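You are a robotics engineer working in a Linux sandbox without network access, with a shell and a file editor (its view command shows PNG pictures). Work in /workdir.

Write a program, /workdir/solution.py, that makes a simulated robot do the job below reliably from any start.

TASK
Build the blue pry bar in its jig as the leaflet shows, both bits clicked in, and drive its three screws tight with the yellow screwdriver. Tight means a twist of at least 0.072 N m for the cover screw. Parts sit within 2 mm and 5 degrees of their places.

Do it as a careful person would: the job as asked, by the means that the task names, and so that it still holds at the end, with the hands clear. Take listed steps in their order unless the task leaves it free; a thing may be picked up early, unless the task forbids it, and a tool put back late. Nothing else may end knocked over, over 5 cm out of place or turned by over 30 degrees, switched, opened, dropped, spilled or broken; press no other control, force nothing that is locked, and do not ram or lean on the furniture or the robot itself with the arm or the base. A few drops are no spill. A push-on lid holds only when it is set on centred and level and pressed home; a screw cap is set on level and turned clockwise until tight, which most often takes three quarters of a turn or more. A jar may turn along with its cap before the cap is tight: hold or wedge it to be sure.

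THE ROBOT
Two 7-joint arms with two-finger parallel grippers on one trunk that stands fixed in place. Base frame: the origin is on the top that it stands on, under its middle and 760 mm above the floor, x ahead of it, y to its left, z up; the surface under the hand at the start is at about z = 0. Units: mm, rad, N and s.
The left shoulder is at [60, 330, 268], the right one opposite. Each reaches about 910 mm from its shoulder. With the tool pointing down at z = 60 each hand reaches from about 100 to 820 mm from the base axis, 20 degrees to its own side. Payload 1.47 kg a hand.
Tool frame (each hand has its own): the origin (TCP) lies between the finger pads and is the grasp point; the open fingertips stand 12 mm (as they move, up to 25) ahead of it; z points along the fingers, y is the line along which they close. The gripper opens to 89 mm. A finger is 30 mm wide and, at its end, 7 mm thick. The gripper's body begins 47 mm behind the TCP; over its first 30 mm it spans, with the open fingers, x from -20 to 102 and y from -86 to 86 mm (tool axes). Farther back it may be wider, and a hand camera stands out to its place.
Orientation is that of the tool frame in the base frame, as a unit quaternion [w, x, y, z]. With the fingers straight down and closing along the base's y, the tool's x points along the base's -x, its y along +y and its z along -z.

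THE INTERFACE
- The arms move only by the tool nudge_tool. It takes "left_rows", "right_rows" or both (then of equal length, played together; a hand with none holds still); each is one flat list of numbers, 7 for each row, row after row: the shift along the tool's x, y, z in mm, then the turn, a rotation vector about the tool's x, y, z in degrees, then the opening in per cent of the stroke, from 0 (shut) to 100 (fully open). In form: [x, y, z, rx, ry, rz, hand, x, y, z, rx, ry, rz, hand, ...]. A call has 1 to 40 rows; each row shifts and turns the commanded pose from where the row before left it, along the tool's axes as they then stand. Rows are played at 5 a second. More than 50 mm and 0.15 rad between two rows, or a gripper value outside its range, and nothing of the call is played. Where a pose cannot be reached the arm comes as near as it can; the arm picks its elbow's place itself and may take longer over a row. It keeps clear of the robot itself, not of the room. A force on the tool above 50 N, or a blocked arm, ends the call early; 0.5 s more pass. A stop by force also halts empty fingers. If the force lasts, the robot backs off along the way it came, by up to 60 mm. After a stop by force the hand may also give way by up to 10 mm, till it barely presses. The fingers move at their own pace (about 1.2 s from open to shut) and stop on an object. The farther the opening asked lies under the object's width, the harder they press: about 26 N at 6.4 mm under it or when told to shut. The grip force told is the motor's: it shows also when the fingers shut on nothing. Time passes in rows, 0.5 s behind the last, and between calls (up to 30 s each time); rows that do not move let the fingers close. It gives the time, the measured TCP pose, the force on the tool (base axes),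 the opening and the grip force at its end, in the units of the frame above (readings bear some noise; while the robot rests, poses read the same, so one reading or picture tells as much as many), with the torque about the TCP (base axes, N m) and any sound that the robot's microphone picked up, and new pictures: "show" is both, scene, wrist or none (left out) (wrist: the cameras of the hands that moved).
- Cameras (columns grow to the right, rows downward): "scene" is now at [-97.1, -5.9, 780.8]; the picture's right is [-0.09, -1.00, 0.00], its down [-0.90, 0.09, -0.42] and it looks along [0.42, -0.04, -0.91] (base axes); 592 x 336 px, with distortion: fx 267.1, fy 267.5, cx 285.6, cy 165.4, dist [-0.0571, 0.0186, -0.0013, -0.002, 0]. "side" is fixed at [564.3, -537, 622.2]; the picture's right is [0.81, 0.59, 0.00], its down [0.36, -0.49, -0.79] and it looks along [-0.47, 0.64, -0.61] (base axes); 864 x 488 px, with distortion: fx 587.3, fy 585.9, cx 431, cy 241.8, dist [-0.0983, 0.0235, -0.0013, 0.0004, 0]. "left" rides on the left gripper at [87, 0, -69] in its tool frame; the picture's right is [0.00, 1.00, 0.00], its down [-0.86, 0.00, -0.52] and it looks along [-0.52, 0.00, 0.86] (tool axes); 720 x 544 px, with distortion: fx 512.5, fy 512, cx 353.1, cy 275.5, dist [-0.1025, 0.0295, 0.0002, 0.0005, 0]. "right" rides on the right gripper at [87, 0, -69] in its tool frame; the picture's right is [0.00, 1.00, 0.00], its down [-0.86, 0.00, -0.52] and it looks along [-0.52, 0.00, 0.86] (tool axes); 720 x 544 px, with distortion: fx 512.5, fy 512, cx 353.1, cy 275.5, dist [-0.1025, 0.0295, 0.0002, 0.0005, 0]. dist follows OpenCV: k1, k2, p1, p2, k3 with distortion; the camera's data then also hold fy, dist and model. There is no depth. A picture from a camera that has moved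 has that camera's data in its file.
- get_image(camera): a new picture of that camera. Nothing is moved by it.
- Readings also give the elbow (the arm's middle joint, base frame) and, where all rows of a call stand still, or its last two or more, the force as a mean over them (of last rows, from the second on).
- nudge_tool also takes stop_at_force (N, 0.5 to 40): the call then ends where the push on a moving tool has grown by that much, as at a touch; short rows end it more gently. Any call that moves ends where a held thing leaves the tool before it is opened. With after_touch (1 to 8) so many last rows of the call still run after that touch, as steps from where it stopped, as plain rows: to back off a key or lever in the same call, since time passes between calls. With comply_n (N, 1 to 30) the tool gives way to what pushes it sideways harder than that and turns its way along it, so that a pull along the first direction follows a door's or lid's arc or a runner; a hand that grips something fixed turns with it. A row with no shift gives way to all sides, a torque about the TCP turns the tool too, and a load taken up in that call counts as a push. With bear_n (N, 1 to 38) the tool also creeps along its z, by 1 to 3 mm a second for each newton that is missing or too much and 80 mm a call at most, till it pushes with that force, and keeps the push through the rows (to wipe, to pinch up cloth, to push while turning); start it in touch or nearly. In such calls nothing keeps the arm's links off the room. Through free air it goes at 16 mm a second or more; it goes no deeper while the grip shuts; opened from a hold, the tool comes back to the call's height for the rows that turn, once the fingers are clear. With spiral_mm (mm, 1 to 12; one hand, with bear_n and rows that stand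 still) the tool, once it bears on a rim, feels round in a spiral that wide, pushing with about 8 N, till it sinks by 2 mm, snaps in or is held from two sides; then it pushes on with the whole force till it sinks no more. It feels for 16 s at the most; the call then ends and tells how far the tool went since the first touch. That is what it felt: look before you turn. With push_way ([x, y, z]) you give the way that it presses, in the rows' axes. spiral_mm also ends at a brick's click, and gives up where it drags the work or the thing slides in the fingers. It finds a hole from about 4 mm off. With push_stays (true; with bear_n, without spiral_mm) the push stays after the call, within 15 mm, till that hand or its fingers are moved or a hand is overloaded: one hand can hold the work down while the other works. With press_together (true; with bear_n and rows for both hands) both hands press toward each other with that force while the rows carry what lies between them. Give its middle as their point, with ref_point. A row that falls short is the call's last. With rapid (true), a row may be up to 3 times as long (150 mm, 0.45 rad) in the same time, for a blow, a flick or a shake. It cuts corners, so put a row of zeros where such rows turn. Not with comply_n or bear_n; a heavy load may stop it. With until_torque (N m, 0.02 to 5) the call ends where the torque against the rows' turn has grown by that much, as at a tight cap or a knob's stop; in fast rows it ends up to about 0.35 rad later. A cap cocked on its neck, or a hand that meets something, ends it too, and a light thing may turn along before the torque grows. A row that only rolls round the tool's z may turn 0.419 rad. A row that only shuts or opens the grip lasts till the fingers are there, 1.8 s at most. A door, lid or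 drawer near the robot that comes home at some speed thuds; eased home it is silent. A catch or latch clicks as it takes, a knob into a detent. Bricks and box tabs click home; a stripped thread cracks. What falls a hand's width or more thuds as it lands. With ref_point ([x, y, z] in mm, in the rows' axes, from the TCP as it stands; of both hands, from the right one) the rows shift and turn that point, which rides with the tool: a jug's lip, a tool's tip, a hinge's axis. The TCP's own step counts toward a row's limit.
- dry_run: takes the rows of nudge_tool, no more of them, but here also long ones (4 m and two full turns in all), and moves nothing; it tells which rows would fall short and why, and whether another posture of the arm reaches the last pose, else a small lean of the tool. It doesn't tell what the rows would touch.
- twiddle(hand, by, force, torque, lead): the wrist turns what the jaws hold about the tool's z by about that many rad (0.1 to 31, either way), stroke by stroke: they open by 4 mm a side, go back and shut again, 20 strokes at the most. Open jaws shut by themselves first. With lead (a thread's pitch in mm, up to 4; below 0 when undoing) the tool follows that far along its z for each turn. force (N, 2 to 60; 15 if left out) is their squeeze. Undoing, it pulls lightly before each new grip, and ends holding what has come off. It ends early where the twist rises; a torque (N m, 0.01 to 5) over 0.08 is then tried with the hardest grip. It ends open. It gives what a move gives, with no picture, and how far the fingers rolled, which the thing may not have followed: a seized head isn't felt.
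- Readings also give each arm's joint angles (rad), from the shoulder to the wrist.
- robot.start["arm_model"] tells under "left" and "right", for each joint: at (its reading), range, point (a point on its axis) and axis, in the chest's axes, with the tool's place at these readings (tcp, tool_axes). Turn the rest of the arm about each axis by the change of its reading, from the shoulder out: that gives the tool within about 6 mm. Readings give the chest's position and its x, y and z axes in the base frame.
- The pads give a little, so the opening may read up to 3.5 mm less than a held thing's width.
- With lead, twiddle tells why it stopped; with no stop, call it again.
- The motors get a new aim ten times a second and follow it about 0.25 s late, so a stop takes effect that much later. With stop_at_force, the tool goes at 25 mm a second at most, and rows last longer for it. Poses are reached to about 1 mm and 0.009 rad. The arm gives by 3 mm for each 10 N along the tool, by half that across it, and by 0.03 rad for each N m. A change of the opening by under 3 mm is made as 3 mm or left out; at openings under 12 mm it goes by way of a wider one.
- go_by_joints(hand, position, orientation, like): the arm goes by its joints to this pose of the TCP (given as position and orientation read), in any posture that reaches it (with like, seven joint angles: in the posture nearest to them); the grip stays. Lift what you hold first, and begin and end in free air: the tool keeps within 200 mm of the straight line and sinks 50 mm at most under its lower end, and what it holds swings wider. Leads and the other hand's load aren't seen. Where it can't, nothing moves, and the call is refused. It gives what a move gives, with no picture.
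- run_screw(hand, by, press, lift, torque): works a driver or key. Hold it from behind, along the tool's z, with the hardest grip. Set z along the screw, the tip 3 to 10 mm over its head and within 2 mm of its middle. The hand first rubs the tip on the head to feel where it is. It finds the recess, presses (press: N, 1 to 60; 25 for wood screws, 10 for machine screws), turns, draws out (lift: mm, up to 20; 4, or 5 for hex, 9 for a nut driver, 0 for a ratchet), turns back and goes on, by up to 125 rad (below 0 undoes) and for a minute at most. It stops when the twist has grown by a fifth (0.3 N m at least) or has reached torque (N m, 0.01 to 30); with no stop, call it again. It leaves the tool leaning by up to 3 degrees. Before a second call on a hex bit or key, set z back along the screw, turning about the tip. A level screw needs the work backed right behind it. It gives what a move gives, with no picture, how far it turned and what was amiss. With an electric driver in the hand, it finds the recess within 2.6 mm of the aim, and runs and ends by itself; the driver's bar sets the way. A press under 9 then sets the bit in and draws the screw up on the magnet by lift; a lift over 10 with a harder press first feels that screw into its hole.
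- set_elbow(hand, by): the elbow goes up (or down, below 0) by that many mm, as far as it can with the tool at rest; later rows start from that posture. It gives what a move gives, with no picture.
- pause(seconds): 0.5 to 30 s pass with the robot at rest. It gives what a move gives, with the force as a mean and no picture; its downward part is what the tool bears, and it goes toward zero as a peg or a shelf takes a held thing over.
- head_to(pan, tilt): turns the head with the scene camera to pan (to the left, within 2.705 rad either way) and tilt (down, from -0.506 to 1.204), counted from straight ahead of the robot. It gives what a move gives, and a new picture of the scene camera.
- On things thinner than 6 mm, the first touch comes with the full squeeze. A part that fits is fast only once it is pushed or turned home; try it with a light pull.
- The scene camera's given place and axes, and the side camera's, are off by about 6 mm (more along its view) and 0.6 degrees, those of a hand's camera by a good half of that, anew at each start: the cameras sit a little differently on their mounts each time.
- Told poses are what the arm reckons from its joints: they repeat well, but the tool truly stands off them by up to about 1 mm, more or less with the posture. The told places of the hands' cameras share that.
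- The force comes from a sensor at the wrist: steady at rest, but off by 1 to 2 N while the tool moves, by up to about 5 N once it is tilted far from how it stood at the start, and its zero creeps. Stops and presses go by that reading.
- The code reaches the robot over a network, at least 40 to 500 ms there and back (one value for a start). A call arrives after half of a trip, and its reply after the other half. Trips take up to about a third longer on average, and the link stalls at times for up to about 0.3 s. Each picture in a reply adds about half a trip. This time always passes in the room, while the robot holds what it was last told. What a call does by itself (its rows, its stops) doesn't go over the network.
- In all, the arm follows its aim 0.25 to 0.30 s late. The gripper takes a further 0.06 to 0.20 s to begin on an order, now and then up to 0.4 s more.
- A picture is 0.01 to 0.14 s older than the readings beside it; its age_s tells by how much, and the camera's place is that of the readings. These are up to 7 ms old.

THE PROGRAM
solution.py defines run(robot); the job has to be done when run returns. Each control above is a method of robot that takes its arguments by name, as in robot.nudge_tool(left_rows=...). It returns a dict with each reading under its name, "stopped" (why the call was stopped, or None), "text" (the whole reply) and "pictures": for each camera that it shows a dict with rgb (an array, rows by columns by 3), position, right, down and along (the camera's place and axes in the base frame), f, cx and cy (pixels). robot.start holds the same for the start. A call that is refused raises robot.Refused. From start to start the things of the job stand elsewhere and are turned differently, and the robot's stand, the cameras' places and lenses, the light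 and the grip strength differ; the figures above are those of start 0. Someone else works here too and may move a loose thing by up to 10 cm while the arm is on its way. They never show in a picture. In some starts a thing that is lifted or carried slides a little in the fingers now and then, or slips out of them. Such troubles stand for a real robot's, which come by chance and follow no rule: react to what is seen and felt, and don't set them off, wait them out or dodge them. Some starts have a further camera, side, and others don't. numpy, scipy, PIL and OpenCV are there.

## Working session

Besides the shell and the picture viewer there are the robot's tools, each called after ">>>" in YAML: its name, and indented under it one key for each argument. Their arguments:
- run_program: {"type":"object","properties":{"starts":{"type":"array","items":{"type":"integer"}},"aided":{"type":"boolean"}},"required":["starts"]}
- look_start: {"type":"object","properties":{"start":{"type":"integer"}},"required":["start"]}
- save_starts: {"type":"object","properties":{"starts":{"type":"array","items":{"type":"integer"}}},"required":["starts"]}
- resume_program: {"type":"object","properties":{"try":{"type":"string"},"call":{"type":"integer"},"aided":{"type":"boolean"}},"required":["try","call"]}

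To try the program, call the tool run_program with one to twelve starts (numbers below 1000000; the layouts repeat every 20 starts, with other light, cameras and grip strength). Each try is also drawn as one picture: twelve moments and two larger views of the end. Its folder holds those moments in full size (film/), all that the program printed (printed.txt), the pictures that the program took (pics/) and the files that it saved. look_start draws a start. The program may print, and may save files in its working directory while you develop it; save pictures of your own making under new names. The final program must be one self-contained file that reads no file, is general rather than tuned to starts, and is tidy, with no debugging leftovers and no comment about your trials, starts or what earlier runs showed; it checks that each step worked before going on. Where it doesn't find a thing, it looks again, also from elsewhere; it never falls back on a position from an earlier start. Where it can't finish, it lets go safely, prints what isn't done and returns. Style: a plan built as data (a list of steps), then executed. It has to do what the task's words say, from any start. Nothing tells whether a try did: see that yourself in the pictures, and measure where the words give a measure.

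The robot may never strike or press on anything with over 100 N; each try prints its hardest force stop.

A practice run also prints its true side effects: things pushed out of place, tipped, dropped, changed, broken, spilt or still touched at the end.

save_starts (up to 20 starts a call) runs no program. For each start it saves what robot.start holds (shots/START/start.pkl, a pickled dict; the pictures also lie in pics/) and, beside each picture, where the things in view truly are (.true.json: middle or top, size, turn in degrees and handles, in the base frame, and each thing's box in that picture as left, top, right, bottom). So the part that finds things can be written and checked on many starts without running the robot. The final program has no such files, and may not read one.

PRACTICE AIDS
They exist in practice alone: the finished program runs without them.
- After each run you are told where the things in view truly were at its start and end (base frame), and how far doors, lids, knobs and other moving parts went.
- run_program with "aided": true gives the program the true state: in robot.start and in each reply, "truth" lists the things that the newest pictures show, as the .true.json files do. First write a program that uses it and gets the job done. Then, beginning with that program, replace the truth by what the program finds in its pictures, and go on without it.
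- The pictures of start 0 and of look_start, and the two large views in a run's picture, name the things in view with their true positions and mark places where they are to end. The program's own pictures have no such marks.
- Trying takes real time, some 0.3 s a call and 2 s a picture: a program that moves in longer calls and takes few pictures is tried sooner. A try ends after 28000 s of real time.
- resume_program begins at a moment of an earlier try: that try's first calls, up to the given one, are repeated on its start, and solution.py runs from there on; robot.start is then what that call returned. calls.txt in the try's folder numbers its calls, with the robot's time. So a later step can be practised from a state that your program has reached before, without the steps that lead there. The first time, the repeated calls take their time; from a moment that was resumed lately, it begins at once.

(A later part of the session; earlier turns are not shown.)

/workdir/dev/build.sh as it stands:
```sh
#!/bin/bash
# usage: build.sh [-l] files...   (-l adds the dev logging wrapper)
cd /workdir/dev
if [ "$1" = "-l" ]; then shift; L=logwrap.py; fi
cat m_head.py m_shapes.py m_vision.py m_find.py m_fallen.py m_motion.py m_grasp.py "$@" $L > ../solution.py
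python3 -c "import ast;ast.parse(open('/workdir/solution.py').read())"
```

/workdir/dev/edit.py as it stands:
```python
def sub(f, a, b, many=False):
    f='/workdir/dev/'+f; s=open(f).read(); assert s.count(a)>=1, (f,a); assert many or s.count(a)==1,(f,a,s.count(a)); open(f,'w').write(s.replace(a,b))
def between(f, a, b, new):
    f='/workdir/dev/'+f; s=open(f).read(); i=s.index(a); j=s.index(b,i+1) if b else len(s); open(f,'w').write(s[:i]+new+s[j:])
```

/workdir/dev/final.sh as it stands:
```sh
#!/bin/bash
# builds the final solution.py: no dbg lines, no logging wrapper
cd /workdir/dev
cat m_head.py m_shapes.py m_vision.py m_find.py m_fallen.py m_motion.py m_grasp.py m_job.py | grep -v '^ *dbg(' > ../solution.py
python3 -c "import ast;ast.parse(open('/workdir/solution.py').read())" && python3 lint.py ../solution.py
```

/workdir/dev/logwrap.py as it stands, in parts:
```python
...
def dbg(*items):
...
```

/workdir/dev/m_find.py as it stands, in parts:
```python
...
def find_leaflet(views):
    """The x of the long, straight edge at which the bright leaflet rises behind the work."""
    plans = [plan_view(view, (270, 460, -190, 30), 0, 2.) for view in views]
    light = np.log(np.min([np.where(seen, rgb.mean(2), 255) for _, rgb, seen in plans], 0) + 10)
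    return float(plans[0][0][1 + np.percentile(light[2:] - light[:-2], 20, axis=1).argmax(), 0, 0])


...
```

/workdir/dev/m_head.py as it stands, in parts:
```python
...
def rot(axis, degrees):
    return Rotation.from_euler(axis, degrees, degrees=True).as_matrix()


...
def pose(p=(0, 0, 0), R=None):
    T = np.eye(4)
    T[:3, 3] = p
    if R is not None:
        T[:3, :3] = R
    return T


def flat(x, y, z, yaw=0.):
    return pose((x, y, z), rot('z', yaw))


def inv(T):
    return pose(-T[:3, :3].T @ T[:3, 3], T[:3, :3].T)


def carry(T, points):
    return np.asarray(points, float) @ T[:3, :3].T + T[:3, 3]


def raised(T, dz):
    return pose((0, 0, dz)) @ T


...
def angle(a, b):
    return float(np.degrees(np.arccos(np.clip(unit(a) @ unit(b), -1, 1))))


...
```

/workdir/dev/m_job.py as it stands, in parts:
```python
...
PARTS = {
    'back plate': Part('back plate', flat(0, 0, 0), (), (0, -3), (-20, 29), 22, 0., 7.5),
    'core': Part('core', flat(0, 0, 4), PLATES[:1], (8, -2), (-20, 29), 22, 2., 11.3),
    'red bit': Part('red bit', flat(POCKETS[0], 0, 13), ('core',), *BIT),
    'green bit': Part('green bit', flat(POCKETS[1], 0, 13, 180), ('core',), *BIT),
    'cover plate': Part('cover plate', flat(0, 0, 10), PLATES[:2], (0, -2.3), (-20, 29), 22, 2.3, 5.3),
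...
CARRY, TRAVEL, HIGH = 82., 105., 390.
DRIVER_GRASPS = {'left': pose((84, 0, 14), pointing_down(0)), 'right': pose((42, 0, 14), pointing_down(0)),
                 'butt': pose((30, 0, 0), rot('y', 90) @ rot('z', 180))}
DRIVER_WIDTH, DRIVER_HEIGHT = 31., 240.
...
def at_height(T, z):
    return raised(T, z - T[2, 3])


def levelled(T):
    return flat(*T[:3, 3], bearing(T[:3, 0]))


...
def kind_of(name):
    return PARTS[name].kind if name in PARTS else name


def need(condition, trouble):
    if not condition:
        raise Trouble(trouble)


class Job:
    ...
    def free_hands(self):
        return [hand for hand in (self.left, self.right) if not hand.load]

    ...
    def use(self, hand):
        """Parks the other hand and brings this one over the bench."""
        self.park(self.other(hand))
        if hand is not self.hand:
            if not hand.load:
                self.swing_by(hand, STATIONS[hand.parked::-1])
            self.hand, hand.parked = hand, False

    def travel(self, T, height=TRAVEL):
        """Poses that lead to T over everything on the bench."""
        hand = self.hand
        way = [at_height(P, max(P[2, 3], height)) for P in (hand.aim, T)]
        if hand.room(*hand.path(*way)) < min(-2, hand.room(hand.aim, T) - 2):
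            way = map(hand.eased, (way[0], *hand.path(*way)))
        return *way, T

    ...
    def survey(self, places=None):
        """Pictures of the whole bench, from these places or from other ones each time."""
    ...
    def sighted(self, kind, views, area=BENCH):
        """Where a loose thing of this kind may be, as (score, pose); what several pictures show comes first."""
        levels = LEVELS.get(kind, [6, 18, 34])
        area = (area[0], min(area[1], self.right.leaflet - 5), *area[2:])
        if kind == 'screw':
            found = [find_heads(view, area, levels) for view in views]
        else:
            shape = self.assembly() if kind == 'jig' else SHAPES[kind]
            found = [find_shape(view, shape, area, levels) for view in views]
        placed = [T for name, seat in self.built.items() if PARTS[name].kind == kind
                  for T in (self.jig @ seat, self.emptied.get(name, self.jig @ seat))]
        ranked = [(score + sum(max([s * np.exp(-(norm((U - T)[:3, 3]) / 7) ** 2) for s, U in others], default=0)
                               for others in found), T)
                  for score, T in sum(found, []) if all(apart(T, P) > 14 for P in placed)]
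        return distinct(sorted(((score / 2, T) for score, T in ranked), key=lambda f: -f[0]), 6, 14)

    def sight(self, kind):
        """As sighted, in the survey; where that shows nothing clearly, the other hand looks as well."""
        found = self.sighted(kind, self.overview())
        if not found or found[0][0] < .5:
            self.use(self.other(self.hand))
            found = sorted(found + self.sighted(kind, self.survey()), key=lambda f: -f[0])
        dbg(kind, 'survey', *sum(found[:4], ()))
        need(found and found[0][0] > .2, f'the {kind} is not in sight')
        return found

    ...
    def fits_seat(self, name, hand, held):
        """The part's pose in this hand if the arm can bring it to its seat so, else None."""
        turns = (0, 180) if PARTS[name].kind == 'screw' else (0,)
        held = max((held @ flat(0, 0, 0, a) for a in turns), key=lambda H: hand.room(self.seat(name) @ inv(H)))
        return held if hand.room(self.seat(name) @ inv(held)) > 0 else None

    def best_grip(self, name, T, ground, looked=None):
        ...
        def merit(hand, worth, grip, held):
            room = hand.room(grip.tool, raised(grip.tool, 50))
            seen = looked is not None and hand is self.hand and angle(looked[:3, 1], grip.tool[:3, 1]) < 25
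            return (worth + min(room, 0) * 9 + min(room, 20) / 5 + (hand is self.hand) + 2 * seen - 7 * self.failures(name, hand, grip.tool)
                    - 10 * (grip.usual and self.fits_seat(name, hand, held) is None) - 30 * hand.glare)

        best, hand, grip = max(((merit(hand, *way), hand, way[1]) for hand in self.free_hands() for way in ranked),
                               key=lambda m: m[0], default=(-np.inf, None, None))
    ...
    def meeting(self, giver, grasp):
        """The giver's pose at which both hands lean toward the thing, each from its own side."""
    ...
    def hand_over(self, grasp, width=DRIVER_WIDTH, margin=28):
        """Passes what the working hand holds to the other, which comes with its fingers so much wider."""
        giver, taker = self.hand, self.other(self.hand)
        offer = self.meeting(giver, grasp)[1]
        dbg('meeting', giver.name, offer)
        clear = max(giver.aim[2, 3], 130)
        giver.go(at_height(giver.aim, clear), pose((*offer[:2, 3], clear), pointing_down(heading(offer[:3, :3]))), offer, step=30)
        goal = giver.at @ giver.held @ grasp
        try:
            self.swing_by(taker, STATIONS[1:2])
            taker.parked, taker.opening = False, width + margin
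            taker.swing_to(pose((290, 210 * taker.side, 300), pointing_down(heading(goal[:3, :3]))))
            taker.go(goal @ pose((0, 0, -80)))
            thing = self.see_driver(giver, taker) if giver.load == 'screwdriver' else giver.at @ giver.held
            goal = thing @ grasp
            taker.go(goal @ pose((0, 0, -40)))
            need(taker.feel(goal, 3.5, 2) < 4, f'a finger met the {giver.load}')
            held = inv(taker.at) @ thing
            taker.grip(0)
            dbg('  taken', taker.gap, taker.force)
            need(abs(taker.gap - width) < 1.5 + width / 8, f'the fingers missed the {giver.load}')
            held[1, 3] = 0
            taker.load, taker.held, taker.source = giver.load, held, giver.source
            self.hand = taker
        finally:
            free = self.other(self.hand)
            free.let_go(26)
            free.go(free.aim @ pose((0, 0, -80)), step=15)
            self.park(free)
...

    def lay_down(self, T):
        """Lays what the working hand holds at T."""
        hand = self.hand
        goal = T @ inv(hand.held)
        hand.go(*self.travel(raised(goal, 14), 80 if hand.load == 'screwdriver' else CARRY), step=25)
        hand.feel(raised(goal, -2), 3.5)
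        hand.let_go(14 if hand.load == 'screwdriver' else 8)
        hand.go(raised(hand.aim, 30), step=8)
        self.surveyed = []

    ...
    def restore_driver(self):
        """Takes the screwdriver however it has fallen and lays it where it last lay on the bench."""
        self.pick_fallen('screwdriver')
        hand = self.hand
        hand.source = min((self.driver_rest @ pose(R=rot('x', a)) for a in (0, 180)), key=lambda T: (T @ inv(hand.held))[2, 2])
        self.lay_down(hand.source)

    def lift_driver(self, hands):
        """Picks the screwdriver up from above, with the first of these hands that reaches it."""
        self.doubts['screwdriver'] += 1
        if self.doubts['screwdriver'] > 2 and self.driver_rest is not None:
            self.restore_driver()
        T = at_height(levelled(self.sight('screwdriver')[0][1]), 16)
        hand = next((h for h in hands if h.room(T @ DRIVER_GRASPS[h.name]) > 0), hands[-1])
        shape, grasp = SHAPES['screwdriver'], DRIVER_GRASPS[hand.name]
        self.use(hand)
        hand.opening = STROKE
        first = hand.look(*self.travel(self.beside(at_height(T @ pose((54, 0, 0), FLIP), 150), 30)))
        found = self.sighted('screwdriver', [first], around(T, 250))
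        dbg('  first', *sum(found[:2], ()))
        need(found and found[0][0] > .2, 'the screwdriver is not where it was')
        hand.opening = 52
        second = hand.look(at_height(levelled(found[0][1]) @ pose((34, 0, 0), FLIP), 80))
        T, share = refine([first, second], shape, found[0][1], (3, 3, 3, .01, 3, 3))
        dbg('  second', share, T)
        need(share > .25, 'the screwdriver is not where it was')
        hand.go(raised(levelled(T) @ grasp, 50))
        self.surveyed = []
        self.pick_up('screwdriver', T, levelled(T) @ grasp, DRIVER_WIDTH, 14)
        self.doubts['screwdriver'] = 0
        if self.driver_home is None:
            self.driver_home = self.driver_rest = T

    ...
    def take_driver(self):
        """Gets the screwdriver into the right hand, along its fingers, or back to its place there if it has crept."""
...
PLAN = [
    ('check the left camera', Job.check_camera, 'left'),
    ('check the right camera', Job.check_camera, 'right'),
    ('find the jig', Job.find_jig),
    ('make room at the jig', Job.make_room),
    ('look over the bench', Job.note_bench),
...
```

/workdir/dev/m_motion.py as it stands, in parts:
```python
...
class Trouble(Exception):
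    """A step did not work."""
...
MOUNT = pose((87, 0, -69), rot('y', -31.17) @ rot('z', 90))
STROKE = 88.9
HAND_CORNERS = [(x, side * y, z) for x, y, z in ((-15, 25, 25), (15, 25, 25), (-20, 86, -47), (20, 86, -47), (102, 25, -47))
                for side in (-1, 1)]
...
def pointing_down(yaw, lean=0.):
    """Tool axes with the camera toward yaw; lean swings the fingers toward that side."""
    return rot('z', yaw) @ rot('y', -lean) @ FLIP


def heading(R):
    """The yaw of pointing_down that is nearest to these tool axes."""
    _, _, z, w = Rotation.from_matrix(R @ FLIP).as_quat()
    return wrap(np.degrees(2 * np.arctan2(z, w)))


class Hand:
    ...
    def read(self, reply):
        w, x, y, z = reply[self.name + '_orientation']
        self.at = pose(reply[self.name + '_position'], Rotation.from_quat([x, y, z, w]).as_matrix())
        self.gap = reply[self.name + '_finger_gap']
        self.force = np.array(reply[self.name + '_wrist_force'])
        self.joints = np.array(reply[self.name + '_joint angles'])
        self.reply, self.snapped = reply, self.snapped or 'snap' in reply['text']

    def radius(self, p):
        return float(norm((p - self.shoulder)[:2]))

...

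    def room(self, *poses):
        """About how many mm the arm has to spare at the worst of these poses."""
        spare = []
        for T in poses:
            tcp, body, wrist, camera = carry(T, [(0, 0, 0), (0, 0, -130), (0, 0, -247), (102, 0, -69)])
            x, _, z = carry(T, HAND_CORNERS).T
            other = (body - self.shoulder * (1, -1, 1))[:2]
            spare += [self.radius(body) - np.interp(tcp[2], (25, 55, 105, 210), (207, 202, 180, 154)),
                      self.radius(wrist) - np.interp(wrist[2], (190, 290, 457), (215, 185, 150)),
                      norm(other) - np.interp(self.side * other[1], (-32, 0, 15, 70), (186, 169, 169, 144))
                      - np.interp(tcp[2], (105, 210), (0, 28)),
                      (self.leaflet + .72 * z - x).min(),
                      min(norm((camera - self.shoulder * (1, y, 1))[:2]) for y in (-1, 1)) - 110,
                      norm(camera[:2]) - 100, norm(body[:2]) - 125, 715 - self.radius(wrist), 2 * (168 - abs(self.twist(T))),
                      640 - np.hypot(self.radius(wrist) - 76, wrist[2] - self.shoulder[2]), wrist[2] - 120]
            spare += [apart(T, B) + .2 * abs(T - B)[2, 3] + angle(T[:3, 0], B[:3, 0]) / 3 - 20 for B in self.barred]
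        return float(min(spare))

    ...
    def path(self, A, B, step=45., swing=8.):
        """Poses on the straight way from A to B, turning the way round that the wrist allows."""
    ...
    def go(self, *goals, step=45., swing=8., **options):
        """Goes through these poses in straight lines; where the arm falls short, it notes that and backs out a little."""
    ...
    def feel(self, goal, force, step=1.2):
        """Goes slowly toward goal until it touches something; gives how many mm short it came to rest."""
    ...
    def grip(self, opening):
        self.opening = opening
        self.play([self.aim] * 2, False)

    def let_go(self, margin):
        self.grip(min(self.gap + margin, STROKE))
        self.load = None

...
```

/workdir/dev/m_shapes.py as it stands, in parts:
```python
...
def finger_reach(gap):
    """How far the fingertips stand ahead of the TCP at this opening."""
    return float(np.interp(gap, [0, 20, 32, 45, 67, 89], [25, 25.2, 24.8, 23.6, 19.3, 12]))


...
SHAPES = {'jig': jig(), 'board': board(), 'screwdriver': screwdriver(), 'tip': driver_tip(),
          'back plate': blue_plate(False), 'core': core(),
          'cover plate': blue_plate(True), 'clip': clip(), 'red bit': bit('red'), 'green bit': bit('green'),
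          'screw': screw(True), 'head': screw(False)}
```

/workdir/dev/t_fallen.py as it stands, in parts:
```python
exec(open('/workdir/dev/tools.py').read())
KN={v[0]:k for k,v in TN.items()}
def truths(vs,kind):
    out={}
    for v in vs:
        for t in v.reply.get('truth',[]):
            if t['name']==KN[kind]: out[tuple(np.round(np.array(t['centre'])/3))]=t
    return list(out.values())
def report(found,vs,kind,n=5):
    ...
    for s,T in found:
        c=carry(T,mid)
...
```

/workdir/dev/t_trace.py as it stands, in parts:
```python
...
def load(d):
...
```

View /tmp/m.png

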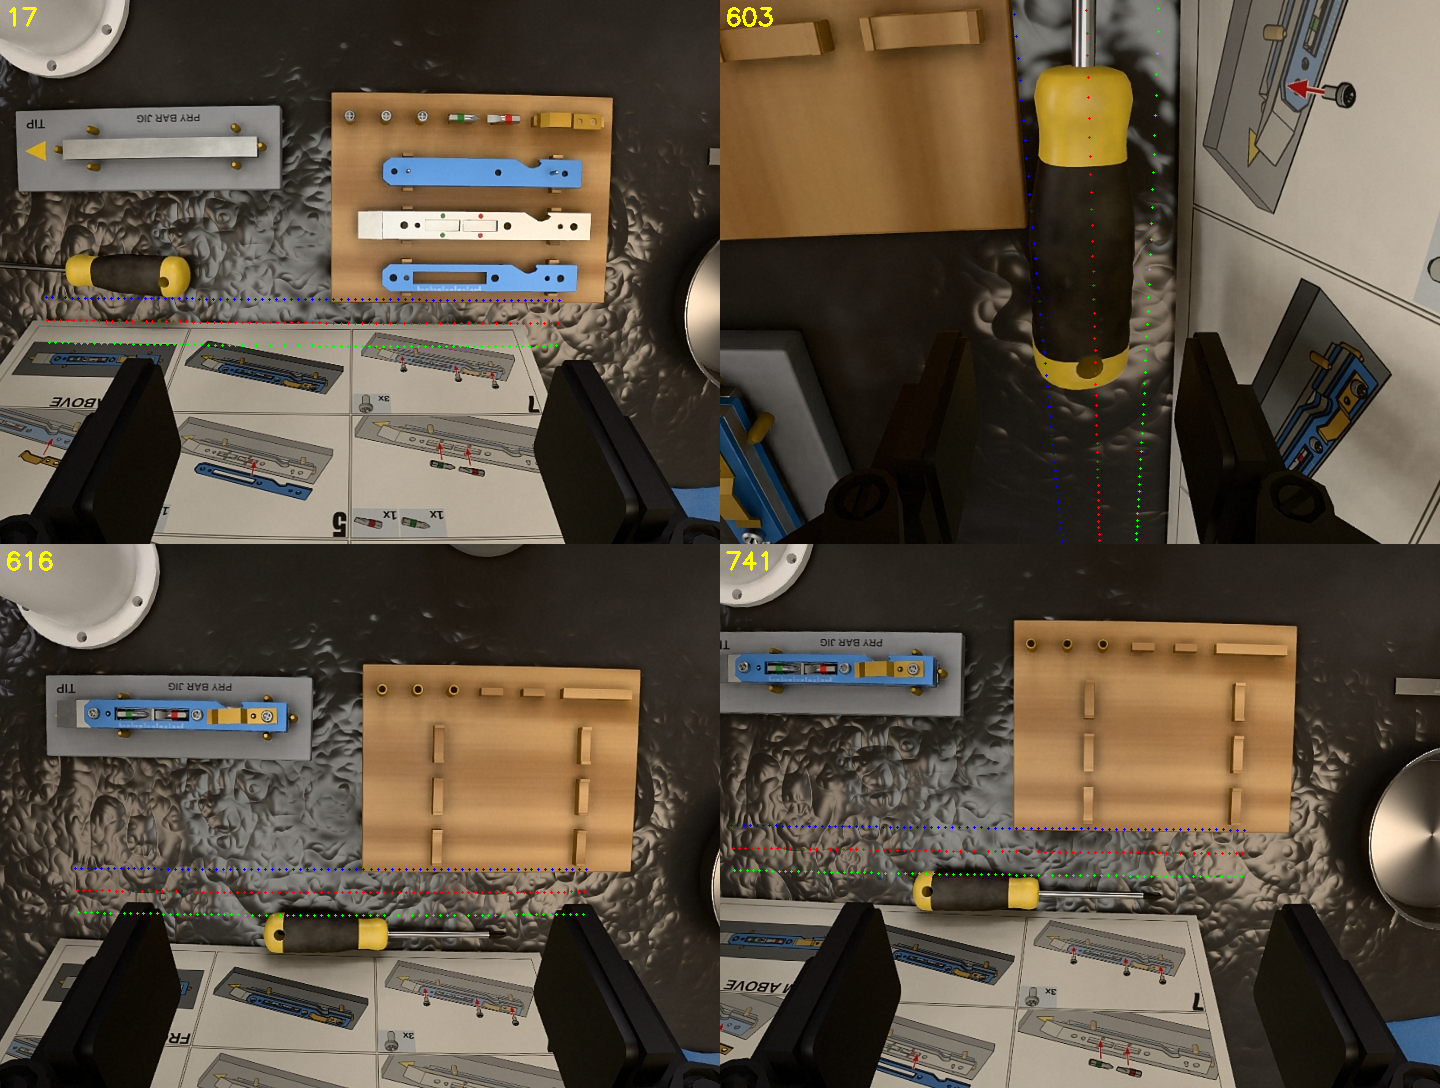

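```bash
cd /workdir; cat > /tmp/m3.py <<'EOF'
exec(open('/workdir/dev/t_trace.py').read())
import sys
for d in sys.argv[1:]:
    V,S=load(d)
    print(d,' '.join('%d:%.0f'%(s[0].n,find_leaflet(s)) for s in S),flush=True)
EOF
(OMP_NUM_THREADS=1 timeout 550 python3 /tmp/m3.py 044_start472 044_start470 044_start464 044_start475 > /tmp/a.txt 2>&1 &  OMP_NUM_THREADS=1 timeout 550 python3 /tmp/m3.py 044_start462 044_start476 044_start473 043_start450 037_start402 039_start427 > /tmp/b.txt 2>&1; wait); cat /tmp/a.txt /tmp/b.txt; sed -n 1,60p runs/044_start470/dbg.txt | cut -c1-220
```

```text
044_start472 7:330 16:330 19:282 35:330 51:330 94:330 177:330 250:332 264:330 274:330 283:330 309:362 389:376 404:360 542:400 562:368 582:368 590:364 599:364 615:382 624:382 633:382 642:382 651:382 657:382 666:382 675:382 683:382 692:382 698:382 707:382 716:382 731:390 740:382
044_start470 5:330 14:332 17:280 33:334 57:330 77:332 91:332 101:330 113:332 139:330 163:332 246:332 431:332 450:330 477:332
044_start462 6:380 15:380 30:382 73:382 163:382 329:380 368:380
044_start476 6:380 15:382 19:382 65:382 157:382 514:380
044_start473 7:380 16:382 20:382 56:382 129:382 371:380
#0 == step 0 ('left',) cpu 1
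#7 calibrated left 0.86 [-0.9 0.9 -7.7|0.0 0.0 0.0]
#7 leaflet 330.00 glare 0.00
#7 == step 1 ('right',) cpu 1
#16 calibrated right 0.84 [-1.6 -1.8 0.6|0.0 0.0 -0.0]
#16 leaflet 332.00 glare 0.02
#16 == step 2 find_jig cpu 2
#16 jig 1.29 [169.5 -279.6 -0.4|-0.1 -0.1 95.5] 0.49 [172.2 -281.8 9.1|1.9 0.1 -84.4]
#16 == step 3 make_room cpu 3
#16 shift None
#19 aside [150.0 -505.0 16.0|0.0 0.0 0.0] 10.000206
#19 screwdriver survey 1.17 [264.3 -269.4 10.4|-0.2 -0.2 -92.3] 0.39 [265.2 -254.8 19.0|0.0 -0.1 -95.3] 0.36 [264.8 -372.6 10.3|0.0 -0.5 94.2] 0.17 [157.9 -61.4 9.5|-0.0 -0.3 83.2]
#20   first 0.66 [261.6 -267.1 16.6|-0.0 0.1 -91.3] 0.20 [258.4 -362.2 7.6|0.1 -0.0 88.4]
#21   second 0.53 [261.3 -266.8 17.5|-0.0 2.8 -91.6]
#25   gripped 0.62 33.90 [-0.5, 0.1, 0.4] [260.3 -308.4 32.2|-179.9 -0.1 -91.8]
#35 shift [92.0, 0.0, 0.0]
#40 slide left [98.7 -0.0 28.5|180.0 -20.0 180.0] 21.62
#41   jig 0.90 [167.3 -278.3 0.2|-0.0 -0.0 95.6]
#45   lifted 4.50 -0.10
#46   lifted 9.70 1.10
#47   slid [92.1, -0.2, -0.0] [87.2, 0.8, 0.1] [-7.1, 0.6, -4.8] 67.50 False
#48   slid [4.8, -0.8, -0.0] [92.3, 0.8, 0.4] [-7.3, 1.0, -4.5] 67.50 False
#52   jig 0.19 [254.4 -279.0 -0.1|0.0 0.0 93.5]
#52 TROUBLE the jig is not where it was 
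#59 jig 1.38 [249.6 -281.1 0.3|0.6 0.3 88.9] 0.74 [249.6 -284.6 -5.7|-0.5 -0.0 89.3]
#59 shift [0.0, 8.0, 0.0]
#64 slide right [56.7 -0.0 28.5|180.0 -20.0 180.0] 36.94
#65   jig 0.94 [248.6 -279.0 0.0|-0.0 -0.1 88.7]
#69   lifted 11.20 1.10
#70   slid [0.5, 8.1, -0.0] [-0.7, 5.1, 0.1] [0.3, -3.9, -10.4] 65.90 False
#74   jig 0.94 [247.5 -273.7 0.0|-0.0 -0.1 88.7]
#74 == step 4 note_bench cpu 25
#79 == step 5 ('back plate',) cpu 25
#79 back plate survey 1.12 [199.6 17.1 24.3|-0.1 0.2 -93.0] 0.83 [290.9 -34.6 12.3|0.0 -0.2 89.9] 0.76 [196.3 30.7 -4.5|-0.1 0.1 -93.0] 0.52 [288.5 -27.7 23.0|0.0 1.2 -89.9]
#84   hand left 87.00 30.10
#85   first 0.54 [190.3 11.5 2.7|-0.1 0.6 -92.0] 0.43 [287.2 -29.5 15.3|-0.0 0.1 -90.0]
#86   second 0.15 [194.0 17.0 12.6|-0.1 0.8 -92.1]
#86 TROUBLE the back plate is not where it was 
#93 jig 1.28 [249.3 -275.5 0.3|0.3 0.1 88.8] 0.96 [249.3 -275.4 0.4|0.3 0.1 88.8]
#93 back plate survey 1.05 [196.6 18.0 8.6|-0.1 0.3 -93.6] 0.85 [198.5 20.2 18.5|0.1 -0.4 86.5] 0.61 [193.1 -35.6 6.6|-0.0 -0.1 86.3] 0.59 [289.7 -36.4 16.5|-0.0 0.3 89.9]
#93   hand left -93.69 36.35
#94   first 0.58 [199.7 9.4 29.2|-0.0 0.4 -92.2] 0.43 [289.7 -22.4 12.2|0.2 -0.7 90.1]
#94   hand left 87.85 27.42
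#95   first 0.55 [190.3 11.4 1.8|-0.1 0.6 -92.1] 0.44 [287.2 -29.4 15.3|-0.0 0.1 -90.1]
#96   second 0.17 [194.8 18.0 14.0|-0.1 1.4 -92.3]
#96 TROUBLE the back plate is not where it was 
#103 jig 1.26 [248.5 -275.3 0.0|0.4 0.2 89.0] 0.94 [248.3 -275.0 0.6|0.6 0.0 88.8]
#105   jig 0.94 [247.9 -273.7 -0.0|-0.1 -0.2 88.7]
#105   placed 0.10 0.19 [-0.3 -0.1 5.5|-0.0 0.1 0.1] [-0.3 -0.1 5.5|-0.0 0.1 0.1]
#115 back plate rummaged 0.24 [197.5 18.7 12.2|-1.4 1.3 -93.3] 0.24 [197.5 17.5 12.4|-0.9 -0.0 -93.1] 0.24 [197.5 19.0 13.6|-4.3 2.8 -93.5] 0.24 [197.5 19.0 13.6|-4.3 2.8 -93.5]
#115   grip 228 left 28.26 [196.6 6.1 30.9|179.9 0.7 -93.1] 22.00 12 2.50 True True
#123   close 0.51 [196.1 20.5 16.7|-2.9 5.5 -93.9] 0.49 [196.1 20.4 16.9|-5.9 5.6 -93.9] 0.49 [196.1 20.4 16.7|-5.9 5.9 -93.9]
#123   grip 463 left 30.71 [196.4 7.8 36.2|177.1 5.5 -93.9] 22.00 12 5.50 True False
#127   gripped 0.81 21.80 [0.7, -0.2, 0.4] [196.6 7.0 36.8|177.1 5.6 -93.6]
#130   held 0.67 [-0.1 0.1 0.2|-0.0 1.4 -0.3] 21.80
#130   jig 0.75 [247.5 -274.8 -0.1|0.0 0.0 88.6]
#131   hover off [-0.3 0.3 0.1|0.1 -0.0 0.1]
#132   short 0.96 [0.3, -0.6, 0.7] None [-0.1 0.1 -0.5|0.1 -0.3 0.1]
#136   jig 0.81 [247.7 -274.9 -0.2|-0.0 0.1 88.8]
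#136   placed 0.84 0.98 [0.3 0.1 -0.4|-0.2 0.4 0.0] [0.3 0.1 -0.4|-0.2 0.4 0.0]
```

```bash
cd /workdir; cat > /tmp/e2.py <<'EOF'
exec(open('/workdir/dev/edit.py').read())
sub('m_motion.py', "STROKE = 88.9\n", "STROKE, LEAFLET_SLOPE = 88.9, .72\n")
sub('m_motion.py', """    def room(self, *poses):
""", """    def before_leaflet(self, points):
        \"\"\"How far all these points stay in front of the leaflet, which leans back from its foot.\"\"\"
        return float((self.leaflet + LEAFLET_SLOPE * points[:, 2] - points[:, 0]).min())

    def room(self, *poses):
""")
sub('m_motion.py', "            x, _, z = carry(T, HAND_CORNERS).T\n", "")
sub('m_motion.py', "(self.leaflet + .72 * z - x).min(),", "self.before_leaflet(carry(T, HAND_CORNERS)),")
sub('m_job.py', """    def travel(self, T, height=TRAVEL):
        \"\"\"Poses that lead to T over everything on the bench.\"\"\"
        hand = self.hand
        way = [at_height(P, max(P[2, 3], height)) for P in (hand.aim, T)]
""", """    def clearing(self, T, height):
        \"\"\"The least height, from this one up, at which what the hand holds passes the leaflet on its way over T.\"\"\"
        hand = self.hand
        way = hand.path(at_height(hand.aim, height), at_height(T, height)) if hand.load else []
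        spare = [hand.before_leaflet(carry(P @ hand.held, SHAPES[kind_of(hand.load)].corners)) for P in way]
        return height + max(0, 6 - min(spare, default=np.inf)) / LEAFLET_SLOPE

    def travel(self, T, height=TRAVEL):
        \"\"\"Poses that lead to T over everything on the bench.\"\"\"
        hand, height = self.hand, self.clearing(T, height)
        way = [at_height(P, max(P[2, 3], height)) for P in (hand.aim, T)]
""")
sub('m_job.py', "area = (area[0], min(area[1], self.right.leaflet - 5), *area[2:])", "area = (area[0], min(area[1], self.right.leaflet + (30 if kind == 'screwdriver' else -5)), *area[2:])")
sub('m_job.py', "need(found and found[0][0] > .2, f'the {kind} is not in sight')", "need(found and found[0][0] > (.35 if kind == 'screwdriver' else .2), f'the {kind} is not in sight')")
sub('m_job.py', """        clear = max(giver.aim[2, 3], 130)
        giver.go(at_height(giver.aim, clear), pose((*offer[:2, 3], clear), pointing_down(heading(offer[:3, :3]))), offer, step=30)
""", """        upright = pose(offer[:3, 3], pointing_down(heading(offer[:3, :3])))
        clear = self.clearing(upright, max(giver.aim[2, 3], 130))
        giver.go(at_height(giver.aim, clear), at_height(upright, clear), offer, step=30)
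""")
sub('m_job.py', "need(abs(taker.gap - width) < 1.5 + width / 8, f'the fingers missed the {giver.load}')",
 "need(abs(taker.gap - width) < (1.5 + width / 8 if giver.load in PARTS else 10), f'the fingers missed the {giver.load}')")
sub('m_job.py', """    def lay_down(self, T):
        \"\"\"Lays what the working hand holds at T.\"\"\"
""", """    def lay_down(self, T, height=CARRY):
        \"\"\"Lays what the working hand holds at T.\"\"\"
""")
sub('m_job.py', "hand.go(*self.travel(raised(goal, 14), 80 if hand.load == 'screwdriver' else CARRY), step=25)", "hand.go(*self.travel(raised(goal, 14), height), step=25)")
sub('m_job.py', """        self.lay_down(hand.source)

    def lift_driver""", """        self.lay_down(hand.source, 190)

    def roll_driver(self, T):
        \"\"\"Rolls the screwdriver at T away from the leaflet, under the shut fingertips.\"\"\"
        top = carry(T, (40, 0, 0)) + (6, 0, DRIVER_WIDTH / 2 + finger_reach(0))
        hand, goal = max(((hand, pose(top, pointing_down(yaw))) for hand in self.free_hands() for yaw in range(0, 360, 30)),
                         key=lambda way: min(way[0].room(way[1]), 8) - angle(way[1][:3, 0], (-1, 0, 0)) / 30 + 2 * (way[0] is self.hand))
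        self.use(hand)
        hand.opening = 0
        hand.go(*self.travel(raised(goal, 25)))
        hand.grip(0)
        hand.feel(raised(goal, -6), 4)
        dbg('  on top', hand.force, inv(goal) @ hand.at)
        hand.feel(pose((-50, 0, -1)) @ hand.aim, 20)
        dbg('  rolled', hand.force, inv(goal) @ hand.at)
        hand.go(raised(hand.aim, 30), step=8)

    def lift_driver""")
sub('m_job.py', """        need(share > .25, 'the screwdriver is not where it was')
""", """        need(share > .18, 'the screwdriver is not where it was')
        if hand.before_leaflet(carry(levelled(T) @ grasp, HAND_CORNERS)) < -2:
            self.doubts['screwdriver'] = 0
            self.roll_driver(T)
            raise Trouble('the screwdriver lies against the leaflet')
""")
EOF
python3 /tmp/e2.py && dev/final.sh; cat dev/x_drop.py; cat dev/x_hand.py | head -40; sed -n 1,83p dev/m_head.py
```

```text
lines 2385 longest 140 over 140: 0


def x_drop(job, name, k):
    rng = np.random.default_rng(int(job.robot.start['pictures']['left']['rgb'].sum()) + k)
    part = PARTS[name]
    T, grasp = job.locate(name)
    job.missed += [(part.kind, T)] * 5
    hand = job.hand
    job.pick_up(name, T, T @ grasp, part.width, 10)
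    goal = raised(job.seat(name) @ inv(hand.held), 30)
    poses = []
    for G in job.travel(goal, CARRY)[:2]:
        poses += hand.path(poses[-1] if poses else hand.aim, G, 30)
    n = min(len(poses) - 1, int(rng.integers(2, 6)))
    poses = poses[:n + 3]
    rows = np.array(hand.rows(hand.aim, poses)[hand.name + '_rows']).reshape(-1, 7)
    rows[n:, 6] = 100 * (part.width + 8) / STROKE
    hand.read(job.robot.nudge_tool(**{hand.name + '_rows': [float(v) for v in rows.ravel()]}))
    hand.reset(); hand.load = None; hand.opening = STROKE
    at = poses[n][:3, 3]
    R = pointing_down(heading(hand.aim[:3, :3]))
    hand.look(*job.travel(pose((*at[:2], 170), R) @ pose((50, 0, 0))))
    tn = {v[0]: a for a, v in TN.items()}[part.kind]
    for t in hand.reply['truth']:
        if t['name'] == tn:
            dbg('DROP', name, at, t['centre'], 'yaw', t['yaw'], 'tilt', t['tilt'], t['foot_top_z'], t['size'])
    ts = [t for t in hand.reply['truth'] if t['name'] == tn and norm(np.array(t['centre'][:2]) - at[:2]) < 150]
    if ts:
        t = max(ts, key=lambda t: t['tilt'] - norm(np.array(t['centre'][:2]) - at[:2]) / 100)
        over = max((pose((*t['centre'][:2], TRAVEL), pointing_down(t['yaw'] + a)) @ pose((10 if part.width > 20 else -30, 0, 0)) for a in (0, 180)), key=hand.room)
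        try:
            hand.look(*job.travel(job.beside(over, 40)))
            hand.opening = part.width + 20
            hand.look(at_height(over @ pose((-10 if part.width > 20 else 30, 0, 0)), t['foot_top_z'][1] + 55))
        except Trouble:
            pass


def x_survey(job, name):
    job.use(getattr(job, name)); job.survey()


TN={'pry bar back plate':('back plate',0,0),'pry bar core':('core',13.5,0),'pry bar cover plate':('cover plate',0,0),'pocket clip':('clip',8.4,0),'red banded bit':('red bit',0,3.2),'green banded bit':('green bit',0,3.2),'cover screw':('screw',0,0)}
Job.make_room = lambda *a: None
Job.seat = lambda self, name: self.jig @ BAR @ PARTS[name].seat
PLAN[3:] = [('drop', x_drop, n, k) for k, n in enumerate(['front screw', 'middle screw', 'rear screw', 'green bit', 'red bit', 'clip'])] + \
    [('s', x_survey, 'right')] + [('drop', x_drop, n, k) for k, n in enumerate(['back plate', 'core', 'cover plate'], 7)] + [('s', x_survey, 'right'), ('s', x_survey, 'left')]
TIDYING[:] = []
TRIES = 2
_co = carry_out
def carry_out(job, *step):
    _co(job, *step)

def run(robot):
    job = Job(robot)
    left, right = job.left, job.right
    job.find_jig()
    job.use(left)
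    shape = SHAPES['screwdriver']
    score, T = job.candidates('screwdriver', job.surveyed, BENCH)[0]
    dbg('driver', score, T)
    grasp = pose((84, 0, 14), pointing_down(0))
    T = at_height(levelled(T), 16)
    first = left.look(*job.travel(at_height(T @ grasp @ pose((-30, -30, 0)), 150)))
    score, T = job.candidates('screwdriver', [first], around(T, 250))[0]
    dbg('first', score, T)
    left.opening = 52
    second = left.look(raised(at_height(levelled(T), 16) @ grasp @ pose((-50, 0, 0)), 50))
    T, share = refine([first, second], shape, T, (3, 3, 3, .01, 3, 3))
    dbg('second', share, T)
    lying = T
    left.go(raised(levelled(T) @ grasp, 50), raised(levelled(T) @ grasp, 20))
    dbg('short', left.feel(levelled(T) @ grasp, 4))
    held = inv(left.at) @ T
    left.grip(0, free=False, show='wrist')
    dbg('gripped', left.gap, left.force, held)
    view = left.look(raised(left.aim, 60))
    T, share = refine([view], shape, view.tool @ held, (2, 1, 2, .01, 3, 1))
    dbg('held', share, inv(view.tool) @ T, left.gap, left.force)
    held = inv(view.tool) @ T
    offer = pose((240, 20, 150), pointing_down(80, -45))
    left.go(at_height(left.aim, 150), pose(offer[:3, 3], pointing_down(80)), offer)
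    dbg('offer', left.joints, left.reply['left_elbow'])
    driver = left.at @ held
    take = driver @ pose((32, 0, 0), rot('y', 90) @ rot('z', 180))
    dbg('take', take, take[:3, 0], take[:3, 2])
    right.swing_to(pose((270, -230, 300), pointing_down(80)))
    right.opening = 60
    back = take @ pose((0, 0, -75))
    view = right.look(back)
    dbg('back', right.joints, right.reply['right_elbow'])
    T, share = refine([view], shape, driver, (2, 2, 2, .01, 1, 1), [(fingers(left.gap), left.at)], (8, 5, 3, 2, 2))
import copy
import re
from collections import Counter, namedtuple
from functools import lru_cache
from itertools import product

import cv2
import numpy as np
from scipy.spatial import ConvexHull
from scipy.spatial.transform import Rotation


# ---------------------------------------------------------------- poses (4 x 4 matrices; mm and degrees)

def rot(axis, degrees):
    return Rotation.from_euler(axis, degrees, degrees=True).as_matrix()


def turn(vector):
    """The rotation matrix of a rotation vector in degrees."""
    return Rotation.from_rotvec(np.array(vector, float), degrees=True).as_matrix()


def turn_of(R):
    return Rotation.from_matrix(R).as_rotvec(degrees=True)


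def pose(p=(0, 0, 0), R=None):
    T = np.eye(4)
    T[:3, 3] = p
    if R is not None:
        T[:3, :3] = R
    return T


def flat(x, y, z, yaw=0.):
    return pose((x, y, z), rot('z', yaw))


def inv(T):
    return pose(-T[:3, :3].T @ T[:3, 3], T[:3, :3].T)


def carry(T, points):
    return np.asarray(points, float) @ T[:3, :3].T + T[:3, 3]


def raised(T, dz):
    return pose((0, 0, dz)) @ T


def norm(v):
    return np.linalg.norm(v, axis=-1)


def unit(v):
    v = np.asarray(v, float)
    return v / np.maximum(norm(v), 1e-9)[..., None]


def wrap(degrees):
    return (degrees + 180.) % 360. - 180.


def bearing(v):
    return float(np.degrees(np.arctan2(v[1], v[0])))


def angle(a, b):
    return float(np.degrees(np.arccos(np.clip(unit(a) @ unit(b), -1, 1))))


def apart(A, B):
    return float(norm((A - B)[:2, 3]))


def steps(reach, step):
    """Evenly spaced values from -reach to reach, 0 among them."""
    n = int(np.ceil(reach / step))
    return np.arange(-n, n + 1) * float(step)


UP = np.array([0., 0., 1.])
```

```bash
cd /workdir; cat > /tmp/e3.py <<'EOF'
exec(open('/workdir/dev/edit.py').read())
sub('m_job.py', """                    - 10 * (grip.usual and self.fits_seat(name, hand, held) is None) - 30 * hand.glare)
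""", """                    - 10 * (grip.usual and self.fits_seat(name, hand, held) is None) - 30 * hand.glare
                    - 15 * (part is None and hand.radius(self.driver_rest[:3, 3]) > 700))
""")
EOF
python3 /tmp/e3.py; cat > dev/x_driver.py <<'EOF'


def x_truth(job, what):
    job.use(job.hand if job.hand and not job.hand.load else job.left if not job.left.load else job.right)
    seen = {}
    for view in job.survey():
        pass
    for t in LOG.truth or []:
        if 'screwdriver' in t['name'] or 'leaflet' in t['name']:
            dbg('TRUE', what, t['name'], t['centre'], t['yaw'], t['tilt'])
    dbg('LEAFLET', find_leaflet(job.surveyed))
    job.surveyed = []


def x_foot(job):
    job.lift_driver([job.left, job.right])
    hand = job.hand
    T = levelled(job.driver_home)
    T = flat(job.right.leaflet - 36, T[1, 3], 16, -90)
    job.lay_down(T)
    top = carry(T, (40, 0, 0)) + (-6, 0, DRIVER_WIDTH / 2 + finger_reach(0))
    hand = job.left
    job.use(hand)
    goal = max((pose(top, pointing_down(yaw)) for yaw in (150, 180, 210)), key=lambda G: hand.room(pose((40, 0, 0)) @ G))
    hand.opening = 0
    hand.go(*job.travel(raised(goal, 25)))
    hand.grip(0)
    hand.feel(raised(goal, -6), 4)
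    dbg('  on top', hand.force, inv(goal) @ hand.at)
    hand.feel(pose((34, 0, -1)) @ hand.aim, 20)
    dbg('  rolled', hand.force, inv(goal) @ hand.at)
    hand.go(raised(hand.aim, 30), step=8)
    job.surveyed = []


def x_fall(job, butt):
    if butt:
        job.take_driver()
        grasp = DRIVER_GRASPS['left']
    else:
        job.lift_driver([job.right])
        grasp = pose(R=rot('x', 180)) @ DRIVER_GRASPS['left']
    giver = job.hand
    offer = job.meeting(giver, grasp)[1]
    upright = pose(offer[:3, 3], pointing_down(heading(offer[:3, :3])))
    clear = job.clearing(upright, max(giver.aim[2, 3], 130))
    giver.go(at_height(giver.aim, clear), at_height(upright, clear), step=30)
    if butt:
        giver.go(offer, step=30)
    giver.let_go(20)
    giver.go(at_height(upright, 240))
    job.surveyed = []


PLAN[5:] = [('x', x_foot), ('t', x_truth, 'foot'), ('x', x_fall, True), ('t', x_truth, 'butt'), ('r', Job.return_driver),
            ('x', x_fall, False), ('t', x_truth, 'across'), ('r', Job.return_driver), ('t', x_truth, 'end')]
TRIES = 7
EOF
dev/build.sh -l m_job.py x_driver.py
```

```text
(no output)
```

>>> run_program:
  starts: [481,484,495,487]
  aided: true

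```text
start 481: the program ran to its end; ended at 472 s after 176 calls; force stops 0; side effects: none; picture: runs/045_start481/film.png
truly, at the start (base frame, mm): pry bar jig middle [235.0, -200.0, 15.0], turned -90.0 degrees; pry bar back plate middle [333.0, 129.0, 27.0], turned 99.0 degrees; pry bar core middle [287.0, 69.0, 19.0], turned -90.0 degrees; pry bar cover plate middle [329.0, 75.0, 17.0], turned -90.0 degrees; pocket clip middle [203.0, 144.0, 19.0], turned -90.0 degrees; red banded bit middle [203.0, 90.0, 19.0], turned -90.0 degrees; green banded bit middle [203.0, 59.0, 19.0], turned -90.0 degrees; cover screw middle [203.0, 26.0, 18.0], turned -90.0 degrees; cover screw middle [203.0, -2.0, 18.0], turned -90.0 degrees; cover screw middle [202.0, -30.0, 18.0], turned -90.0 degrees; pry bar leaflet middle [475.0, -100.0, 133.0], turned -90.0 degrees; cross screwdriver middle [337.0, -257.0, 15.0], turned -86.0 degrees; wristwatch middle [610.0, -240.0, 5.0], turned -93.0 degrees; threadlocker cap middle [585.0, -430.0, 67.0], turned -80.0 degrees; parts board middle [266.0, 69.0, 11.0], turned -90.0 degrees; steel parts dish middle [360.0, 305.0, 21.0], turned -90.0 degrees
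truly, at the end (base frame, mm): pry bar jig middle [235.0, -200.0, 15.0], turned -90.0 degrees; pry bar back plate middle [333.0, 129.0, 27.0], turned 99.0 degrees; pry bar core middle [287.0, 70.0, 19.0], turned -90.0 degrees; pry bar cover plate middle [329.0, 75.0, 17.0], turned -90.0 degrees; pocket clip middle [203.0, 144.0, 19.0], turned -90.0 degrees; red banded bit middle [203.0, 90.0, 19.0], turned -90.0 degrees; green banded bit middle [203.0, 59.0, 19.0], turned -90.0 degrees; cover screw middle [203.0, 26.0, 18.0], turned -90.0 degrees; cover screw middle [203.0, -2.0, 18.0], turned -90.0 degrees; cover screw middle [202.0, -31.0, 18.0], turned -91.0 degrees
truly, parts that move: calliper slide slides from 0 (shut) to 100 (open) mm: -0 at the start, -0 to -0 on the way, -0 at the end; kitchen scale tare button slides from 0 (shut) to 2 (open) mm: -0 at the start, -0 to -0 on the way, -0 at the end
The pry bar is built.

start 484: the program ran to its end; ended at 698 s after 217 calls; force stops 0; side effects: none; picture: runs/045_start484/film.png
truly, at the start (base frame, mm): pry bar jig middle [185.0, -250.0, 15.0], turned -90.0 degrees; pry bar back plate middle [181.0, 39.0, 24.0], turned -88.0 degrees; pry bar core middle [224.0, 35.0, 19.0], turned -88.0 degrees; pry bar cover plate middle [265.0, 42.0, 17.0], turned -88.0 degrees; pocket clip middle [137.0, 106.0, 19.0], turned -88.0 degrees; red banded bit middle [139.0, 52.0, 19.0], turned -88.0 degrees; green banded bit middle [140.0, 21.0, 19.0], turned -88.0 degrees; cover screw middle [147.0, -109.0, 8.0], turned 80.0 degrees; cover screw middle [177.0, -118.0, 8.0], turned 8.0 degrees; pry bar leaflet middle [412.0, -169.0, 133.0], turned -91.0 degrees; threadlocker cap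 middle [535.0, -480.0, 67.0], turned -80.0 degrees; size eight star bit middle [422.0, -532.0, 23.0], turned 0.0 degrees; size ten star bit middle [422.0, -556.0, 23.0], turned 0.0 degrees; two millimetre hex bit middle [448.0, -532.0, 23.0], turned 0.0 degrees; two and a half millimetre hex bit middle [448.0, -556.0, 23.0], turned 0.0 degrees; size fifteen star bit middle [422.0, -580.0, 23.0], turned 0.0 degrees
truly, at the end (base frame, mm): pry bar jig middle [185.0, -251.0, 15.0], turned -92.0 degrees; pry bar back plate middle [181.0, 39.0, 24.0], turned -88.0 degrees; pry bar core middle [224.0, 35.0, 19.0], turned -88.0 degrees; pry bar cover plate middle [265.0, 42.0, 17.0], turned -88.0 degrees; pocket clip middle [137.0, 106.0, 19.0], turned -88.0 degrees; red banded bit middle [139.0, 52.0, 19.0], turned -88.0 degrees; green banded bit middle [140.0, 21.0, 19.0], turned -88.0 degrees; cover screw middle [147.0, -109.0, 8.0], turned 80.0 degrees; cover screw middle [177.0, -118.0, 8.0], turned 8.0 degrees; cover screw middle [144.0, -68.0, 18.0], turned -88.0 degrees
truly, parts that move: calliper slide slides from 0 (shut) to 100 (open) mm: -0 at the start, -0 to -0 on the way, -0 at the end; kitchen scale tare button slides from 0 (shut) to 2 (open) mm: -0 at the start, -0 to -0 on the way, -0 at the end
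Could not x: the screwdriver lies against the leaflet.
Not done: x; t; r; x; t; r; t.

start 495: the program ran to its end; ended at 902 s after 276 calls; force stops 0; side effects: none; picture: runs/045_start495/film.png
truly, at the start (base frame, mm): pry bar jig middle [149.0, -192.0, 15.0], turned -89.0 degrees; pry bar back plate middle [203.0, 137.0, 24.0], turned -89.0 degrees; pry bar core middle [246.0, 133.0, 19.0], turned -89.0 degrees; pry bar cover plate middle [287.0, 140.0, 17.0], turned -89.0 degrees; pocket clip middle [160.0, 205.0, 19.0], turned -89.0 degrees; red banded bit middle [161.0, 151.0, 19.0], turned -89.0 degrees; green banded bit middle [162.0, 120.0, 19.0], turned -89.0 degrees; cover screw middle [151.0, 7.0, 8.0], turned 151.0 degrees; cover screw middle [163.0, 59.0, 18.0], turned -89.0 degrees; cover screw middle [164.0, 31.0, 18.0], turned -89.0 degrees; pry bar leaflet middle [425.0, -50.0, 133.0], turned -90.0 degrees; steel parts dish middle [310.0, 355.0, 21.0], turned -90.0 degrees; wristwatch middle [560.0, -190.0, 5.0], turned -93.0 degrees; wallet middle [610.0, 120.0, 9.0], turned -83.0 degrees; parts board middle [225.0, 132.0, 11.0], turned -89.0 degrees; cross screwdriver middle [258.0, -215.0, 15.0], turned -100.0 degrees
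truly, at the end (base frame, mm): pry bar jig middle [149.0, -193.0, 15.0], turned -89.0 degrees; pry bar back plate middle [203.0, 137.0, 24.0], turned -89.0 degrees; pry bar core middle [246.0, 133.0, 19.0], turned -89.0 degrees; pry bar cover plate middle [287.0, 140.0, 17.0], turned -89.0 degrees; pocket clip middle [160.0, 205.0, 19.0], turned -89.0 degrees; red banded bit middle [161.0, 151.0, 19.0], turned -89.0 degrees; green banded bit middle [162.0, 120.0, 19.0], turned -89.0 degrees; cover screw middle [151.0, 7.0, 8.0], turned 151.0 degrees; cover screw middle [163.0, 59.0, 18.0], turned -89.0 degrees; cover screw middle [164.0, 31.0, 18.0], turned -89.0 degrees
truly, parts that move: calliper slide slides from 0 (shut) to 100 (open) mm: -0 at the start, -0 to -0 on the way, -0 at the end; kitchen scale tare button slides from 0 (shut) to 2 (open) mm: -0 at the start, -0 to -0 on the way, -0 at the end; surface cleaner bottle trigger turns from 0 (shut) to 20 (open) degrees: -0 at the start, -0 to -0 on the way, -0 at the end
Could not x: the screwdriver lies against the leaflet.
Could not put the screwdriver back: the screwdriver lies against the leaflet.
Not done: x; t; r; x; t; r; t; put the screwdriver back.

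start 487: the program ran to its end; ended at 717 s after 252 calls; force stops 0; side effects: none; picture: runs/045_start487/film.png
truly, at the start (base frame, mm): pry bar jig middle [206.0, -150.0, 15.0], turned -100.0 degrees; pry bar back plate middle [242.0, 164.0, 24.0], turned -92.0 degrees; pry bar core middle [283.0, 157.0, 19.0], turned -92.0 degrees; pry bar cover plate middle [325.0, 162.0, 17.0], turned -92.0 degrees; pocket clip middle [202.0, 234.0, 19.0], turned -92.0 degrees; red banded bit middle [200.0, 180.0, 19.0], turned -92.0 degrees; green banded bit middle [199.0, 149.0, 19.0], turned -92.0 degrees; cover screw middle [198.0, 116.0, 18.0], turned -92.0 degrees; cover screw middle [197.0, 88.0, 18.0], turned -92.0 degrees; cover screw middle [196.0, 60.0, 18.0], turned -92.0 degrees; pry bar leaflet middle [475.0, 0.0, 133.0], turned -90.0 degrees; cross screwdriver middle [319.0, -170.0, 15.0], turned -103.0 degrees; steel parts dish middle [360.0, 405.0, 21.0], turned -90.0 degrees; wristwatch middle [610.0, -140.0, 5.0], turned -93.0 degrees; threadlocker cap middle [585.0, -330.0, 67.0], turned -80.0 degrees; parts board middle [262.0, 158.0, 11.0], turned -92.0 degrees
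truly, at the end (base frame, mm): pry bar jig middle [206.0, -150.0, 15.0], turned -100.0 degrees; pry bar back plate middle [242.0, 164.0, 24.0], turned -92.0 degrees; pry bar core middle [283.0, 157.0, 19.0], turned -92.0 degrees; pry bar cover plate middle [325.0, 162.0, 17.0], turned -92.0 degrees; pocket clip middle [202.0, 234.0, 19.0], turned -92.0 degrees; red banded bit middle [200.0, 180.0, 19.0], turned -92.0 degrees; green banded bit middle [199.0, 149.0, 19.0], turned -92.0 degrees; cover screw middle [198.0, 116.0, 18.0], turned -92.0 degrees; cover screw middle [197.0, 88.0, 18.0], turned -92.0 degrees; cover screw middle [196.0, 60.0, 18.0], turned -92.0 degrees
truly, parts that move: calliper slide slides from 0 (shut) to 100 (open) mm: -0 at the start, -0 to -0 on the way, -0 at the end; kitchen scale tare button slides from 0 (shut) to 2 (open) mm: -0 at the start, -0 to -0 on the way, -0 at the end
Could not r: the screwdriver is not where it was.
Not done: r; x; t; r; t.
```

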